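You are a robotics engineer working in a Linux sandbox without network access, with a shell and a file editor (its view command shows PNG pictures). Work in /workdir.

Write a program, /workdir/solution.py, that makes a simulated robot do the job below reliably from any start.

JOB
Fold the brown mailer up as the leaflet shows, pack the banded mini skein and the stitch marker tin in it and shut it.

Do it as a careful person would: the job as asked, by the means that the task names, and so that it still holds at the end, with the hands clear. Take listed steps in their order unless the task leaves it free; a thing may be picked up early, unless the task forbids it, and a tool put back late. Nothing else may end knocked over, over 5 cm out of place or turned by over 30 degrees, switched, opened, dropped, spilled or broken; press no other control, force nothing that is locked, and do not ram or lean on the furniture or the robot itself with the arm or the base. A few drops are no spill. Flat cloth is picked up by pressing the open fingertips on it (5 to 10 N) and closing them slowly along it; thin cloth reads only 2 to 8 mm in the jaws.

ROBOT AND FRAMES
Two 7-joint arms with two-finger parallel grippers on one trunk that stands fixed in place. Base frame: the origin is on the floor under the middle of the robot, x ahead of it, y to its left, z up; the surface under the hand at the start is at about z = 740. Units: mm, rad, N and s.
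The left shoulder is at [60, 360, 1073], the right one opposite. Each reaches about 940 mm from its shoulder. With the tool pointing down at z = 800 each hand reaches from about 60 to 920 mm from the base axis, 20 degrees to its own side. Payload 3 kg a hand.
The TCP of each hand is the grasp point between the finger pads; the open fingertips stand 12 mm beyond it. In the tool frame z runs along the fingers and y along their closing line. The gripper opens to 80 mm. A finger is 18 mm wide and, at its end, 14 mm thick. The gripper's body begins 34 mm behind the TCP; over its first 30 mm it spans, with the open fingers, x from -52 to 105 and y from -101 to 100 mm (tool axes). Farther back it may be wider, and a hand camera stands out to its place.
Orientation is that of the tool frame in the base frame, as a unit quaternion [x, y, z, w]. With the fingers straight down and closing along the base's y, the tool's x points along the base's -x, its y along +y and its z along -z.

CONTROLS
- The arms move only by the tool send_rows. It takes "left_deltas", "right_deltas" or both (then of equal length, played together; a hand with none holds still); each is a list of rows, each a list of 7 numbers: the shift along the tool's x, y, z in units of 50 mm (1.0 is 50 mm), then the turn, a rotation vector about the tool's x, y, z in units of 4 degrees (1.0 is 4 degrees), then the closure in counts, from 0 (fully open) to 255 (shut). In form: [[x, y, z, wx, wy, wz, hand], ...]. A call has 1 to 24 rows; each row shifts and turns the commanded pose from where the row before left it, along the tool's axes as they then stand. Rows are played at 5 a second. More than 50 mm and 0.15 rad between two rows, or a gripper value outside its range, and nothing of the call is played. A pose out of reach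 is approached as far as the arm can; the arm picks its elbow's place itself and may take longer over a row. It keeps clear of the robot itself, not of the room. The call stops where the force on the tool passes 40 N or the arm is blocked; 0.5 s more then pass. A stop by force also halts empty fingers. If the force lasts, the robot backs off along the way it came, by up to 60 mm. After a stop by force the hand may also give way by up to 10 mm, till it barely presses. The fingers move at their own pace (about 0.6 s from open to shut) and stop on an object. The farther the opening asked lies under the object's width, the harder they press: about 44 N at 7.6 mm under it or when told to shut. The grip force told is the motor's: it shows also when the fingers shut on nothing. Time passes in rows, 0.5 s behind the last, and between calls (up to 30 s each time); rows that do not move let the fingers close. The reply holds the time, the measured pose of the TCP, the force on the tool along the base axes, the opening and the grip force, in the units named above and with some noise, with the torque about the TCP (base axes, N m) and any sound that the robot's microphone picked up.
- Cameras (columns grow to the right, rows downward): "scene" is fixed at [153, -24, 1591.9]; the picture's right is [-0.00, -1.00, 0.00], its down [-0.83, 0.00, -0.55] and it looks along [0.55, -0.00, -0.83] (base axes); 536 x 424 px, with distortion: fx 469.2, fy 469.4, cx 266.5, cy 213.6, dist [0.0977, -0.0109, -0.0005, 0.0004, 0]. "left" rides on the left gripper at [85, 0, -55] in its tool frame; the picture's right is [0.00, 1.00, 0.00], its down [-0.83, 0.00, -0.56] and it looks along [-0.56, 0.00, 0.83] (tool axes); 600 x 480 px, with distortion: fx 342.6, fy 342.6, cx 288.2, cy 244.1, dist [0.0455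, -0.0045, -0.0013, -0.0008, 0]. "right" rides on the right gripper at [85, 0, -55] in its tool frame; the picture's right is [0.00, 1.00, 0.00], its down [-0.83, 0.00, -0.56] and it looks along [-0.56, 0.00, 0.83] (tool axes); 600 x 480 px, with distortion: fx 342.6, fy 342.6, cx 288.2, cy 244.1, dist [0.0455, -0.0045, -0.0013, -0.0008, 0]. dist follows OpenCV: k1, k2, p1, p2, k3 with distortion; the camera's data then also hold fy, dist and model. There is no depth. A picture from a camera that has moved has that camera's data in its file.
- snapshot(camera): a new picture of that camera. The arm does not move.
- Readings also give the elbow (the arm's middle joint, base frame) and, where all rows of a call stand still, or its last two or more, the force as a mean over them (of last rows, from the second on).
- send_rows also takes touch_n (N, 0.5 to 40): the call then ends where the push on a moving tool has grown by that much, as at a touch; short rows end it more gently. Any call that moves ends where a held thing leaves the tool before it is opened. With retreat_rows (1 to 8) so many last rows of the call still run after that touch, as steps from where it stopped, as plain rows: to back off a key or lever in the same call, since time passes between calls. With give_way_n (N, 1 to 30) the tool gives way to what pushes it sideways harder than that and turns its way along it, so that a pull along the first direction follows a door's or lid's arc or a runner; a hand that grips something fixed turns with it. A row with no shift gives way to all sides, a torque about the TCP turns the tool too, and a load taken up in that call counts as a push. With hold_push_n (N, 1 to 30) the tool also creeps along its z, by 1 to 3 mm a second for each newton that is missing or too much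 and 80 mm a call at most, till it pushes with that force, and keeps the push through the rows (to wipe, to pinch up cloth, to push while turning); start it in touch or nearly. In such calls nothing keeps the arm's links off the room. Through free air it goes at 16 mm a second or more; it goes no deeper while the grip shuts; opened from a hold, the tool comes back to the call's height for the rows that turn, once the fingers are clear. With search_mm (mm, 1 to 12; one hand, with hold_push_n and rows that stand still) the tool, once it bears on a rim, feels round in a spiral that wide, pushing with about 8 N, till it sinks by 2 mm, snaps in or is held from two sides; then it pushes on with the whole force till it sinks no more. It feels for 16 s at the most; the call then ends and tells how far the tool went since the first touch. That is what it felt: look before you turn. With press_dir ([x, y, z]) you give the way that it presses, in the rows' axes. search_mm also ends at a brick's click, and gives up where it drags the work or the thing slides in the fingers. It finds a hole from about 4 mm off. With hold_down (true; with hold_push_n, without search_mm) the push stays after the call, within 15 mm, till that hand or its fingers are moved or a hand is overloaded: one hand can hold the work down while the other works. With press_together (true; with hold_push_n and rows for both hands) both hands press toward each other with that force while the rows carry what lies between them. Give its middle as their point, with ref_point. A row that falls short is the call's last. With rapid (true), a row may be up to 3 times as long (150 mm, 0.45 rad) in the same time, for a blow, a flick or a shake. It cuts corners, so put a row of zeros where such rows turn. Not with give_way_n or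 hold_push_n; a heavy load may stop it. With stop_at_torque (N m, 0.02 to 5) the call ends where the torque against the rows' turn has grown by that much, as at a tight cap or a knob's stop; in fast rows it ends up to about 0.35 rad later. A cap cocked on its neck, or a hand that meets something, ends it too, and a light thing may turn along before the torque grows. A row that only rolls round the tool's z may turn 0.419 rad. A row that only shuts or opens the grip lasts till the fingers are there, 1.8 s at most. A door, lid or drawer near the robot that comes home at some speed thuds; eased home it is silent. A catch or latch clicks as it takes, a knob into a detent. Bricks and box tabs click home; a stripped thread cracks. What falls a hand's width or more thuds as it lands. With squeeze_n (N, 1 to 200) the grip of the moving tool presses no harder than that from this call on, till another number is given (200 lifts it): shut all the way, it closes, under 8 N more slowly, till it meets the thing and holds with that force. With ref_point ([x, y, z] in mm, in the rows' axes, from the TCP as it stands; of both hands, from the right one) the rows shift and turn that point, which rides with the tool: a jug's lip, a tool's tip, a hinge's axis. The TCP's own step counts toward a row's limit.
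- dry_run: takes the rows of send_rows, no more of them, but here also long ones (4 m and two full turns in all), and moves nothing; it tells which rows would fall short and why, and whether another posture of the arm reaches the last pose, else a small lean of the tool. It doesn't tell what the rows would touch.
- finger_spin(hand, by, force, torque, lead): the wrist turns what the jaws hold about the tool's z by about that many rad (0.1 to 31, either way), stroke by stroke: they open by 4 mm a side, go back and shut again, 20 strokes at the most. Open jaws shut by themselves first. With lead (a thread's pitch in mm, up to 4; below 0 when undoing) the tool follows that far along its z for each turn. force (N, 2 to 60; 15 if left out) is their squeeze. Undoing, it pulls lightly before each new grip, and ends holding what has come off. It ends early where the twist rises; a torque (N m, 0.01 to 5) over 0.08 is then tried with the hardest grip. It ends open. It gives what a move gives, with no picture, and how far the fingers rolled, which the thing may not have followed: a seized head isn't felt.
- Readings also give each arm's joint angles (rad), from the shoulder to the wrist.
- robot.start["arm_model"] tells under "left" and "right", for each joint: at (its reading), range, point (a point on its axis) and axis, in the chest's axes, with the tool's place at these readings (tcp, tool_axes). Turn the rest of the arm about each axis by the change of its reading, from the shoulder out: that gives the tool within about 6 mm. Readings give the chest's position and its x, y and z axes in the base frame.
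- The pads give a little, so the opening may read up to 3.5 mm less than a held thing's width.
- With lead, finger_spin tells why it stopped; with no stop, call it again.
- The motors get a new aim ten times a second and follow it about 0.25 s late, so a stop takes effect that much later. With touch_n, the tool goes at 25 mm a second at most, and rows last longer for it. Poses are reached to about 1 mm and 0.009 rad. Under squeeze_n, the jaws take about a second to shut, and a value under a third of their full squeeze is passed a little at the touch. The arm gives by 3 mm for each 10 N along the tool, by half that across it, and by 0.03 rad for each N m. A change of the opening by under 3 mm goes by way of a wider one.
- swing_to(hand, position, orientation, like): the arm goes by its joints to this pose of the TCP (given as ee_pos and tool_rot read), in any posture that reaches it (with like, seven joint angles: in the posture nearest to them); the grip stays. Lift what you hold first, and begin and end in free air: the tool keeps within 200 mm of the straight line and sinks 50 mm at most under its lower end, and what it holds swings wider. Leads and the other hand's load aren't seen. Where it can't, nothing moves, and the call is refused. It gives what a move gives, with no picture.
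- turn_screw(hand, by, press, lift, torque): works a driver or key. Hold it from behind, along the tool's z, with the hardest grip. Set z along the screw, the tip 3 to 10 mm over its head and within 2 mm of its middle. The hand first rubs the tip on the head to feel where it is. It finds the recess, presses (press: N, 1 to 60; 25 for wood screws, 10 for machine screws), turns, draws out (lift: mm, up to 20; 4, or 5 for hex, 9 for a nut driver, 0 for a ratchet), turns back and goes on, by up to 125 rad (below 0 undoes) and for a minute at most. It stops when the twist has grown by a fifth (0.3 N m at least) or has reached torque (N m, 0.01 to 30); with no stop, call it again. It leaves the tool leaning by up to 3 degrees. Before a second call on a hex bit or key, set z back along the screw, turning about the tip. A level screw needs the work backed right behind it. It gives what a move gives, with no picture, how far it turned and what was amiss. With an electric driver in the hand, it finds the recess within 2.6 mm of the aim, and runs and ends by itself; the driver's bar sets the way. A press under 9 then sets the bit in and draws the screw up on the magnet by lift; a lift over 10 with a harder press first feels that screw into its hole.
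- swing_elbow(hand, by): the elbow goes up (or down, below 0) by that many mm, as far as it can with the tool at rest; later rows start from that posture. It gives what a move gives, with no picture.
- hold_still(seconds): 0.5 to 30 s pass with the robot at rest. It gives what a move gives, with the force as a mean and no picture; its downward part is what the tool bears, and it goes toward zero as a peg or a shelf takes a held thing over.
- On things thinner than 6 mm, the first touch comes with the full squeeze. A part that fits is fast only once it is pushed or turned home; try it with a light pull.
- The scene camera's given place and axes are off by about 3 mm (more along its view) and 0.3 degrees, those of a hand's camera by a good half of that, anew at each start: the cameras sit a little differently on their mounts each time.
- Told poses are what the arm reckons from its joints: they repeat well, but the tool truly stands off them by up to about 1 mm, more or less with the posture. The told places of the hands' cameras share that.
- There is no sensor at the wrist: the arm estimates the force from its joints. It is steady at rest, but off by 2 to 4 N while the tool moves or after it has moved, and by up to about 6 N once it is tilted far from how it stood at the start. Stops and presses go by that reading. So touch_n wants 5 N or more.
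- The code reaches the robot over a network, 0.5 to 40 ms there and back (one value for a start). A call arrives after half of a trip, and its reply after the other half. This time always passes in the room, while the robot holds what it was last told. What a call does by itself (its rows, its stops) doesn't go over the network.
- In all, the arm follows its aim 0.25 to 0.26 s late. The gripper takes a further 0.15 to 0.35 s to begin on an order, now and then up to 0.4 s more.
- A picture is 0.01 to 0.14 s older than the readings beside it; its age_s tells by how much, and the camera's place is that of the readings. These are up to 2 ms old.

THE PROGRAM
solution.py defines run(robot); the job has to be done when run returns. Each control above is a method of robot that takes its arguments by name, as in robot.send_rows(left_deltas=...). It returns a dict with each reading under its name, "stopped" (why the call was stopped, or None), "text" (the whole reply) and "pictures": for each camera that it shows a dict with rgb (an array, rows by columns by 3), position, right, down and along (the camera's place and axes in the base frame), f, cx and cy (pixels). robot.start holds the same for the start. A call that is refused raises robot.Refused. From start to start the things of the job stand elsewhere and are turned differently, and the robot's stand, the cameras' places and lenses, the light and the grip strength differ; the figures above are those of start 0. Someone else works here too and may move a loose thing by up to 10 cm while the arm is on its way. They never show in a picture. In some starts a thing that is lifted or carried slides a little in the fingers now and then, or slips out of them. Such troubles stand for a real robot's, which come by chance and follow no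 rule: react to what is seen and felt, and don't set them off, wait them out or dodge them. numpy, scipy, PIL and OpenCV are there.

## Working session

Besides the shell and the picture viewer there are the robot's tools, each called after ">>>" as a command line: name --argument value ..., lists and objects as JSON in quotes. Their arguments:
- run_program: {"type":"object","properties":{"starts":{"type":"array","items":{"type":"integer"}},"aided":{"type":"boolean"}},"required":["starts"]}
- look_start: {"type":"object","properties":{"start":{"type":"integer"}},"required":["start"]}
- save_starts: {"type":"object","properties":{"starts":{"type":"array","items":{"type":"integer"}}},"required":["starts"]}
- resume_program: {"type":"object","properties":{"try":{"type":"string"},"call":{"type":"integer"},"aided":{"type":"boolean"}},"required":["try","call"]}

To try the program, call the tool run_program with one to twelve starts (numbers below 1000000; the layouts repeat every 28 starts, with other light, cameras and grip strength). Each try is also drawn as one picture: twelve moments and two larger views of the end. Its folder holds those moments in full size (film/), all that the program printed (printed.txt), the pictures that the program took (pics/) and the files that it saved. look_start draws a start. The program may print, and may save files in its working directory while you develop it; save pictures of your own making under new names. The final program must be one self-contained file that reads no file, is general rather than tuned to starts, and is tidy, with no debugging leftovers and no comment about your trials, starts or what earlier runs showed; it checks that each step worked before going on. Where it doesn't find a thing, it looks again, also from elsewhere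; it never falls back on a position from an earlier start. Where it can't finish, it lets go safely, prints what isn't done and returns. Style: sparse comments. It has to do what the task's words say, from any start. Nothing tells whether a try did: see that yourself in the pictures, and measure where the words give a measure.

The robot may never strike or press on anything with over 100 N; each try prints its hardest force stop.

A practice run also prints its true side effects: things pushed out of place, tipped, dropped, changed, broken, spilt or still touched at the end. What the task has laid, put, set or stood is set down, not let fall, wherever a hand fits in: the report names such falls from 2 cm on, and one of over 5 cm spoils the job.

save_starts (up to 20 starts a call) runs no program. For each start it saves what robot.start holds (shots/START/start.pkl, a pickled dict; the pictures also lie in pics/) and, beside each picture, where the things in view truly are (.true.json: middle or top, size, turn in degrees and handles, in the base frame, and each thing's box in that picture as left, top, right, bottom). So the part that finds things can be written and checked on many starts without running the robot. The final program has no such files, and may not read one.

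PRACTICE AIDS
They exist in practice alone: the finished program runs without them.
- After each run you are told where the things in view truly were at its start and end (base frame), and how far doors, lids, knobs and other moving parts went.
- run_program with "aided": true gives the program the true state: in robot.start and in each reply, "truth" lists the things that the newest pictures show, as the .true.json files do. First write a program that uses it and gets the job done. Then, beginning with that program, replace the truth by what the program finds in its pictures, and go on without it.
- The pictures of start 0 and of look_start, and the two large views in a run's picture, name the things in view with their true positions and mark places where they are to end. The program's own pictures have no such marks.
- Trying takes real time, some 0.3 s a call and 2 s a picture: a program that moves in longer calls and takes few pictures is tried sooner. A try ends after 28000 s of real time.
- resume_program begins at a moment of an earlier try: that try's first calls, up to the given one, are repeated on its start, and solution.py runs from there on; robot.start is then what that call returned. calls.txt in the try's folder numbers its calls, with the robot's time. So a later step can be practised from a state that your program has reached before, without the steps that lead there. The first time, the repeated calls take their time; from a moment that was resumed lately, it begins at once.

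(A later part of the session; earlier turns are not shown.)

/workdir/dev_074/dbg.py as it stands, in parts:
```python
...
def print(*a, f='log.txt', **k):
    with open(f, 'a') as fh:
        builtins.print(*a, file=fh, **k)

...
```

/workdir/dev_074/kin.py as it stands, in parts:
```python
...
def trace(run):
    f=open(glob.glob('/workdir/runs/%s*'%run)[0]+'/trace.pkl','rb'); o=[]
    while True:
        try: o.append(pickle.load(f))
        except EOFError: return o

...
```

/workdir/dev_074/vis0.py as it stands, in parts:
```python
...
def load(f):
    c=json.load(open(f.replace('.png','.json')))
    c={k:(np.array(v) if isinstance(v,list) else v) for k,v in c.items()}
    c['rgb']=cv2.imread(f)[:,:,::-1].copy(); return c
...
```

```bash
cd /workdir; sed -n 55,100p runs/078_start334073/log.txt | cut -c1-200; cat runs/078_start334073/printed.txt | head -30; grep -h -i "hardest" -r runs/078*/ --include=*.txt | head
```

```text
DRIFT l [-2.6  0.2 -0.3] 0.4 F7
DRIFT r [ 2.1 -0.7  1.8] 0.2 F7
73 133s buckle l(-27 -134 5.7)w0.0 F=19 |M 477 -150 742 y-100 t0 
74 136s buckle l(-27 -126 5.7)F(-1 -9 3)w0.0 r(-26 295 2.0)F(-0 11 0)w0.0 |M 482 -151 741 y-100 t0 
75 141s buckle r(-26 297 6.6)w0.0 tuck=22 |M 487 -151 742 y-100 t0 
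76 142s buckle l(-26 -147 45.0)w0.0 r(-27 300 45.4)w0.0  
77 145s stand l(-196 -50 269.6)w80.2 r(194 -52 270.6)w79.8  
LOOK [(0, 98), (-80, 98), (-68, 98)] -0.1 -0.9 -0.1 
STEP 1 folding the front and back after call 81
82 153s fold_front l(-25 -137 5.7)w0.0 r(23 16 60.5)w79.8  
83 154s press r(23 16 11.4)w79.8  
84 157s press r(23 16 7.2)w79.8  touch
85 158s press r(22 16 6.9)F(2 -3 14)w79.8  
86 160s fold_front l(-25 -118 8.0)w0.0 F=21  
87 165s fold_front l(-24 -26 35.4)w0.0 F=134 |M 489 -151 741 y-100 t0 
DRIFT l [ 0.8 -1.1  1.8] 0.4 F4
88 166s fold_front l(-23 -30 33.8)w0.0 F=132 |M 496 -152 741 y-101 t0 stopped in row 4 (right hand): the force on the tool passed its limit at 40 N (the readings are from after the stop); the commande
Hitch: stopped in row 4 (right hand): the force on the tool passed its limit at 40 N (the readings are from after the stop); the commanded pose is now the measured one
89 167s let_go l(-27 -33 33.1)w23.6 F=129 |M 498 -156 741 y-100 t0 
90 168s let_go r(19 6 7.3)w79.8  
91 172s let_go l(-24 -83 279.6)w23.9 F=71 |M 504 -156 741 y-101 t0 
93 178s let_go r(20 32 279.2)w79.8  
DRIFT r [-1.8 -0.8 -0.2] 0.2 F1
95 183s stand l(-193 -72 271.4)w79.4 r(193 -66 269.4)w79.8  
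LOOK [(0, 62), (4135, 97), (4066, 97)] -0.0 -0.9 -0.5 
101 197s fold_front l(-27 -137 5.8)w0.0 r(23 16 60.4)w79.8  
102 198s press r(23 16 11.2)w79.8  
103 200s press r(23 16 7.3)w79.8  touch
104 202s press r(23 16 7.0)F(2 -3 13)w79.8  
105 204s fold_front l(-27 -117 7.6)w0.0  
106 208s fold_front l(-26 -26 34.6)w0.0 F=134  
107 211s fold_front l(-26 -18 26.5)F(-4 -5 13)w0.0 F=148 lfe=-31 rfe=-31  
108 212s let_go r(23 15 27.4)w79.8 lfe=-33 rfe=-33  
DRIFT r [-0.6  0.2 -4.6] 0.3 F0
109 216s pull_back r(-8 255 11.1)w69.9 F=150 lfe=-35 rfe=-35  
110 219s scoop r(-8 199 46.2)w70.7 tuck=83 lfe=-37 rfe=-37  
111 221s scoop r(-8 226 45.0)w16.3  
112 224s scoop r(-8 225 45.0)w2.7 tuck=90  
113 226s pull_back r(-12 175 163.4)w2.7 B=37 lid=12 tuck=43 lfe=-40 rfe=-40  
114 229s pull_back r(-10 26 214.1)w2.7 B=94 lid=7 tuck=-10  
116 233s pull_back r(-11 128 199.6)w2.7 B=62 lid=5 tuck=24  
117 236s pull_back r(-11 128 199.4)w49.8 B=58 lid=2 tuck=19  
DRIFT r [0.9 0.1 1.3] 1.0 F1
118 236s pull_back r(-11 127 237.9)w49.8 B=44 lid=1 tuck=16  
119 241s fold_back r(-27 149 25.0)w0.0 B=53  
120 243s fold_back r(-26 61 53.4)w0.0 B=90 lfe=-41 rfe=-41  
Hitch: stopped in row 4 (right hand): the force on the tool passed its limit at 40 N (the readings are from after the stop); the commanded pose is now
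The mailer is folded, packed and shut.
```

```bash
cd /workdir; grep -h -E "fold_front" runs/07[0-8]*/log.txt | grep -E "F=1[2-6]" | cut -c1-150 | awk '{$1="";$2="";print}' | head -70; grep -l "right hand): the force" runs/0[5-7]*/log.txt | wc -l;  grep -H "Hitch" runs/07*/log.txt | cut -c1-170
```

```text
  fold_front l(-23 -25 35.6)w0.0 F=133
  fold_front l(-23 -18 26.4)F(-2 -7 14)w0.0 F=148 lfe=-30 rfe=-30
  fold_front l(-26 -26 35.1)w0.0 F=133 |M 457 -72 741 y-100 t0
  fold_front l(-25 -18 25.5)F(-1 -5 14)w0.0 F=149 lfe=-32 rfe=-32
  fold_front l(-25 -25 35.9)w0.0 F=133
  fold_front l(-25 -17 26.3)F(-3 -6 13)w0.0 F=148 lfe=-30 rfe=-30
  fold_front l(-25 -27 35.5)w0.0 F=132 |M 487 -169 741 y-100 t0
  fold_front l(-25 -20 26.2)F(-3 -4 16)w0.0 F=147 lfe=-27 rfe=-27
  fold_front l(-26 -27 35.7)w0.0 F=132 |M 461 -73 741 y-101 t0
  fold_front l(-25 -19 26.4)F(2 -5 14)w0.0 F=148 lfe=-29 rfe=-29
  fold_front l(-25 -25 35.5)F(1 -3 5)w0.0 F=133 |M 462 -213 741 y-116 t0
  fold_front l(-25 -18 26.2)F(-3 -10 13)w0.0 F=148 lfe=-29 rfe=-29
  fold_front l(-25 -26 35.1)w0.0 F=133 |M 488 -173 741 y-100 t0
  fold_front l(-25 -19 26.1)F(-3 -7 15)w0.0 F=148 lfe=-29 rfe=-29
  fold_front r(24 -26 35.0)w0.0 F=132 |M 406 256 741 y-71 t0
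  fold_front r(23 -19 26.1)F(1 -5 13)w0.0 F=147 lfe=-28 rfe=-28
  fold_front l(-24 -27 35.8)w0.0 F=132 |M 491 -152 741 y-101 t0
  fold_front l(-24 -19 26.0)F(-3 -6 15)w0.0 F=148 lfe=-28 rfe=-28
  fold_front l(-25 -26 35.3)w0.0 F=133 |M 467 -91 741 y-100 t0
  fold_front l(-25 -19 26.2)F(-1 -5 17)w0.0 F=148 lfe=-30 rfe=-30
  fold_front l(-24 -26 35.3)w0.0 F=133
  fold_front l(-24 -19 26.4)F(-1 -7 13)w0.0 F=148 lfe=-30 rfe=-30
  fold_front l(-24 -26 35.4)w0.0 F=134 |M 489 -151 741 y-100 t0
  fold_front l(-23 -30 33.8)w0.0 F=132 |M 496 -152 741 y-101 t0 stopped in row 4 (right hand): the force on the tool passed its limit at 40 N (t
  fold_front l(-26 -26 34.6)w0.0 F=134
  fold_front l(-26 -18 26.5)F(-4 -5 13)w0.0 F=148 lfe=-31 rfe=-31
  fold_front l(-25 -26 35.5)w0.0 F=133 |M 536 -171 741 y-114 t0
  fold_front l(-24 -19 26.5)F(-3 -6 12)w0.0 F=148 lfe=-29 rfe=-29
  fold_front l(-25 -26 35.6)w0.0 F=133 |M 419 -31 741 y-95 t0
  fold_front l(-25 -18 26.1)F(-1 -6 15)w0.0 F=148 lfe=-31 rfe=-31
  fold_front l(-26 -28 35.2)w0.0 F=133 |M 420 -128 741 y-103 t0
  fold_front l(-25 -20 26.2)F(0 -4 17)w0.0 F=148 lfe=-30 rfe=-30
  fold_front r(25 -26 35.7)F(-2 -2 5)w0.0 F=133 |M 418 131 741 y-76 t0
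  fold_front r(24 -19 26.0)F(3 -5 19)w0.0 F=148 lfe=-30 rfe=-30
  fold_front l(-26 -26 35.6)w0.0 F=132 |M 458 -90 741 y-100 t0
  fold_front l(-25 -18 26.3)F(-3 -5 16)w0.0 F=148 lfe=-28 rfe=-28
19
runs/071_start24/log.txt:Hitch: the tin was moved
runs/071_start25/log.txt:Hitch: the tin was moved
runs/071_start7/log.txt:Hitch: the skein is not in the fingers
runs/071_start7/log.txt:Hitch: out of reach: row 19 (row 19: the arm is stretched; short by 7.0 mm and 0.035 rad)
runs/071_start7/log.txt:Hitch: out of reach: row 13 (row 13: the arm is stretched; short by 10.0 mm and 0.017 rad)
runs/071_start7/log.txt:Hitch: out of reach: row 19 (row 19: the arm is stretched; short by 7.0 mm and 0.035 rad)
runs/072_start7/log.txt:Hitch: the skein is not in the fingers
runs/072_start7/log.txt:Hitch: the skein is not in the fingers
runs/072_start7/log.txt:Hitch: the skein is not in the fingers
runs/073_start7/log.txt:Hitch: the skein was moved
runs/073_start7/log.txt:Hitch: the skein was moved
runs/074_start126056/log.txt:Hitch: the card is not between the fingers
runs/074_start126056/log.txt:Hitch: the card is not between the fingers
runs/074_start126056/log.txt:Hitch: the card is not between the fingers
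runs/074_start126056/log.txt:Hitch: stopped in row 10 (right hand): the force on the tool passed its limit at 40 N (the readings are from after the stop); the commanded p
runs/074_start126056/log.txt:Hitch: the card is not between the fingers
runs/074_start126056/log.txt:Hitch: stopped in row 9 (right hand): the force on the tool passed its limit at 40 N (the readings are from after the stop); the commanded po
runs/074_start236851/log.txt:Hitch: the card is not between the fingers
runs/074_start236851/log.txt:Hitch: the card is not between the fingers
runs/074_start236851/log.txt:Hitch: the card is not between the fingers
runs/074_start236851/log.txt:Hitch: the card is not between the fingers
runs/074_start236851/log.txt:Hitch: the card is not between the fingers
runs/074_start236851/log.txt:Hitch: the card is not between the fingers
runs/074_start703580/log.txt:Hitch: the skein is not in the fingers
runs/074_start738883/log.txt:Hitch: the tin was moved
runs/077_start110967/log.txt:Hitch: the skein is not gripped where it should be
runs/078_start334073/log.txt:Hitch: stopped in row 4 (right hand): the force on the tool passed its limit at 40 N (the readings are from after the stop); the commanded po
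runs/078_start80672/log.txt:Hitch: the tin is not in the fingers
```

```bash
cd /workdir; cat > /tmp/tr.py <<'E'
import pickle,sys,numpy as np
f=open('runs/%s/trace.pkl'%sys.argv[1],'rb')
lo,hi=int(sys.argv[2]),int(sys.argv[3])
while True:
    try: n,name,r=pickle.load(f)
    except EOFError: break
    if lo<=n<=hi:
        print(n,name)
        for h in ('left','right'):
            print('  ',h[0],r[h+'_ee_pos'],r[h+'_wrist_force'],r[h+'_moment'],r[h+'_elbow'],r[h+'_joint angles'])
        print('  ',[l for l in r['text'].split('\n') if not l.startswith(('left_','right_','chest','time'))])
E
python3 /tmp/tr.py 078_start334073 85 89; python3 /tmp/tr.py 078_start334073 104 107
```

```text
85 send_rows
   l [350.6, -101.6, 756.6] [2.3, -0.1, -0.4] [-0.11, -0.08, -0.03] [86.9, 101.0, 1270.0] [1.658, 0.707, -0.639, 2.292, -0.658, -0.007, 1.677]
   r [504.5, -176.9, 757.5] [-3.4, -1.4, 13.5] [0.16, -0.14, 0.15] [322.0, -394.2, 1265.7] [-0.312, 0.723, 0.616, 2.094, -0.239, 0.904, -2.505]
   ["right joints allow a turn about the tool's z of: [5.236, -1.571]"]
86 send_rows
   l [370.4, -105.2, 758.7] [-1.0, 0.5, -0.6] [-0.08, -0.06, -0.13] [102.0, 102.1, 1268.8] [1.59, 0.709, -0.607, 2.255, -0.654, 0.005, 1.635]
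   r [505.2, -176.9, 757.8] [-1.2, -1.5, 12.3] [0.12, -0.1, 0.08] [322.0, -393.9, 1265.0] [-0.312, 0.723, 0.614, 2.093, -0.239, 0.904, -2.503]
   ["left joints allow a turn about the tool's z of: [5.76, -1.92]"]
87 send_rows
   l [460.1, -121.7, 784.4] [0.5, -1.1, 3.3] [-0.12, 0.01, 0.0] [63.9, 61.9, 1208.1] [1.777, 0.976, -0.895, 2.14, -0.456, -0.131, 1.588]
   r [506.1, -176.8, 757.6] [-1.5, -0.6, 12.4] [0.13, -0.09, -0.08] [322.1, -395.0, 1264.9] [-0.312, 0.724, 0.614, 2.091, -0.237, 0.904, -2.501]
   ["left joints allow a turn about the tool's z of: [5.934, -1.92]"]
88 send_rows
   l [463.7, -122.3, 782.9] [2.8, -0.7, 2.5] [-0.19, -0.02, -0.13] [72.0, 64.0, 1210.1] [1.747, 0.962, -0.873, 2.129, -0.459, -0.126, 1.58]
   r [506.9, -176.4, 758.3] [0.0, 0.6, 0.2] [0.04, 0.0, 0.2] [322.1, -395.0, 1264.9] [-0.314, 0.723, 0.618, 2.089, -0.236, 0.908, -2.503]
   ["left joints allow a turn about the tool's z of: [5.934, -1.92]", 'stops so far: 1, the hardest at 40 N', 'stopped in row 4 (right hand): the force on the tool passed its limit at 40 N (the readings are from after the stop); the commanded pose is now the measured one']
89 send_rows
   l [462.4, -122.6, 782.2] [1.3, 0.3, 1.8] [0.0, 0.0, -0.03] [70.9, 63.9, 1211.0] [1.747, 0.96, -0.871, 2.128, -0.461, -0.117, 1.576]
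   r [506.5, -176.9, 758.0] [-0.2, -0.4, 2.2] [0.0, -0.22, 0.16] [322.1, -395.0, 1264.9] [-0.312, 0.724, 0.616, 2.089, -0.237, 0.906, -2.503]
   ["left joints allow a turn about the tool's z of: [5.934, -1.92]", 'stops so far: 1, the hardest at 40 N']
104 send_rows
   l [369.0, -101.9, 756.5] [2.0, -0.1, -0.9] [0.06, -0.12, -0.1] [89.0, 96.1, 1263.0] [1.649, 0.737, -0.646, 2.288, -0.49, -0.056, 1.494]
   r [521.2, -182.9, 757.6] [-2.9, -1.6, 13.2] [0.38, -0.01, 0.38] [325.1, -395.1, 1260.0] [-0.305, 0.74, 0.597, 2.046, -0.23, 0.925, -2.51]
   ["right joints allow a turn about the tool's z of: [5.236, -1.571]", 'stops so far: 1, the hardest at 40 N']
105 send_rows
   l [388.9, -106.3, 758.3] [1.8, 0.1, -0.6] [-0.19, -0.05, -0.01] [105.2, 97.2, 1260.9] [1.581, 0.738, -0.613, 2.246, -0.496, -0.038, 1.457]
   r [521.3, -182.9, 757.6] [-3.2, -1.3, 13.3] [0.39, -0.01, 0.4] [325.1, -395.1, 1260.0] [-0.304, 0.74, 0.597, 2.046, -0.23, 0.925, -2.51]
   ["left joints allow a turn about the tool's z of: [5.76, -2.094]", 'stops so far: 1, the hardest at 40 N']
106 send_rows
   l [476.8, -124.1, 783.5] [0.4, 1.3, 1.1] [-0.09, -0.36, -0.26] [79.0, 61.1, 1202.9] [1.721, 0.988, -0.871, 2.108, -0.408, -0.162, 1.504]
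   r [521.6, -182.8, 757.6] [-2.7, -1.6, 13.8] [0.34, 0.1, 0.22] [325.1, -395.1, 1260.0] [-0.305, 0.74, 0.597, 2.044, -0.232, 0.925, -2.51]
   ["left joints allow a turn about the tool's z of: [5.934, -2.094]", 'stops so far: 1, the hardest at 40 N']
107 send_rows
   l [486.6, -126.2, 777.2] [-4.4, 5.0, 13.4] [-0.08, -0.37, 0.02] [179.1, 114.1, 1251.9] [1.244, 0.752, -0.422, 2.009, -0.525, 0.086, 1.297]
   r [521.7, -182.8, 757.6] [-1.5, -1.6, 14.4] [0.19, 0.08, 0.19] [325.1, -395.1, 1260.0] [-0.304, 0.74, 0.595, 2.046, -0.232, 0.923, -2.508]
   ["left joints allow a turn about the tool's z of: [5.411, -2.094]", 'stops so far: 1, the hardest at 40 N']
```

```bash
cd /workdir; grep -n -B8 -A6 "Hitch" runs/078_start80672/log.txt | cut -c1-200; cp -r dev dev_078; cat dev/ed.py; awk 'length>130 {print FILENAME": "FNR": "length}' dev/{base,view,model,fold,lid,scene,plan,pack,job}.py | wc -l; awk 'length>120' dev/{base,view,model,fold,lid,scene,plan,pack,job}.py | wc -l
```

```text
260-STEP 8 packing the tin after call 299
261-300 579s stand l(-566 -121 290.0)w79.8  
262-302 583s take r(351 95 64.5)w79.4  
263-304 585s take r(351 95 39.5)w62.5  
264-305 587s take r(351 95 9.3)w62.5  
265-306 590s take r(351 95 9.3)w46.6  
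266-ASTRAY tin 3
267-308 591s take r(351 95 24.1)w39.4 |T 646 -228 752 y150 t7 
268:Hitch: the tin is not in the fingers
269-309 592s let_go r(350 95 24.2)w63.6 |T 644 -226 749 y151 t0 
270-310 593s let_go l(-566 -121 290.2)w79.8  
271-311 597s let_go r(351 95 277.1)w63.6  
272-312 600s stand l(-188 -67 268.6)w79.8 r(188 -66 268.8)w79.6  
273-LOOK [(0, 98), (-80, 98), (-124, 98)] 1.4 -0.3 -0.1 
274-318 608s overview l(-195 216 379.4)w79.8 r(301 147 379.8)w79.6  
def ed(f,*pairs):
    f='/workdir/dev/'+f; s=open(f).read()
    for a,b in zip(pairs[::2],pairs[1::2]):
        if s.count(a)!=1: print('!! %d matches in %s: %s'%(s.count(a),f,a[:70]))
        s=s.replace(a,b)
    open(f,'w').write(s)
39
77
```

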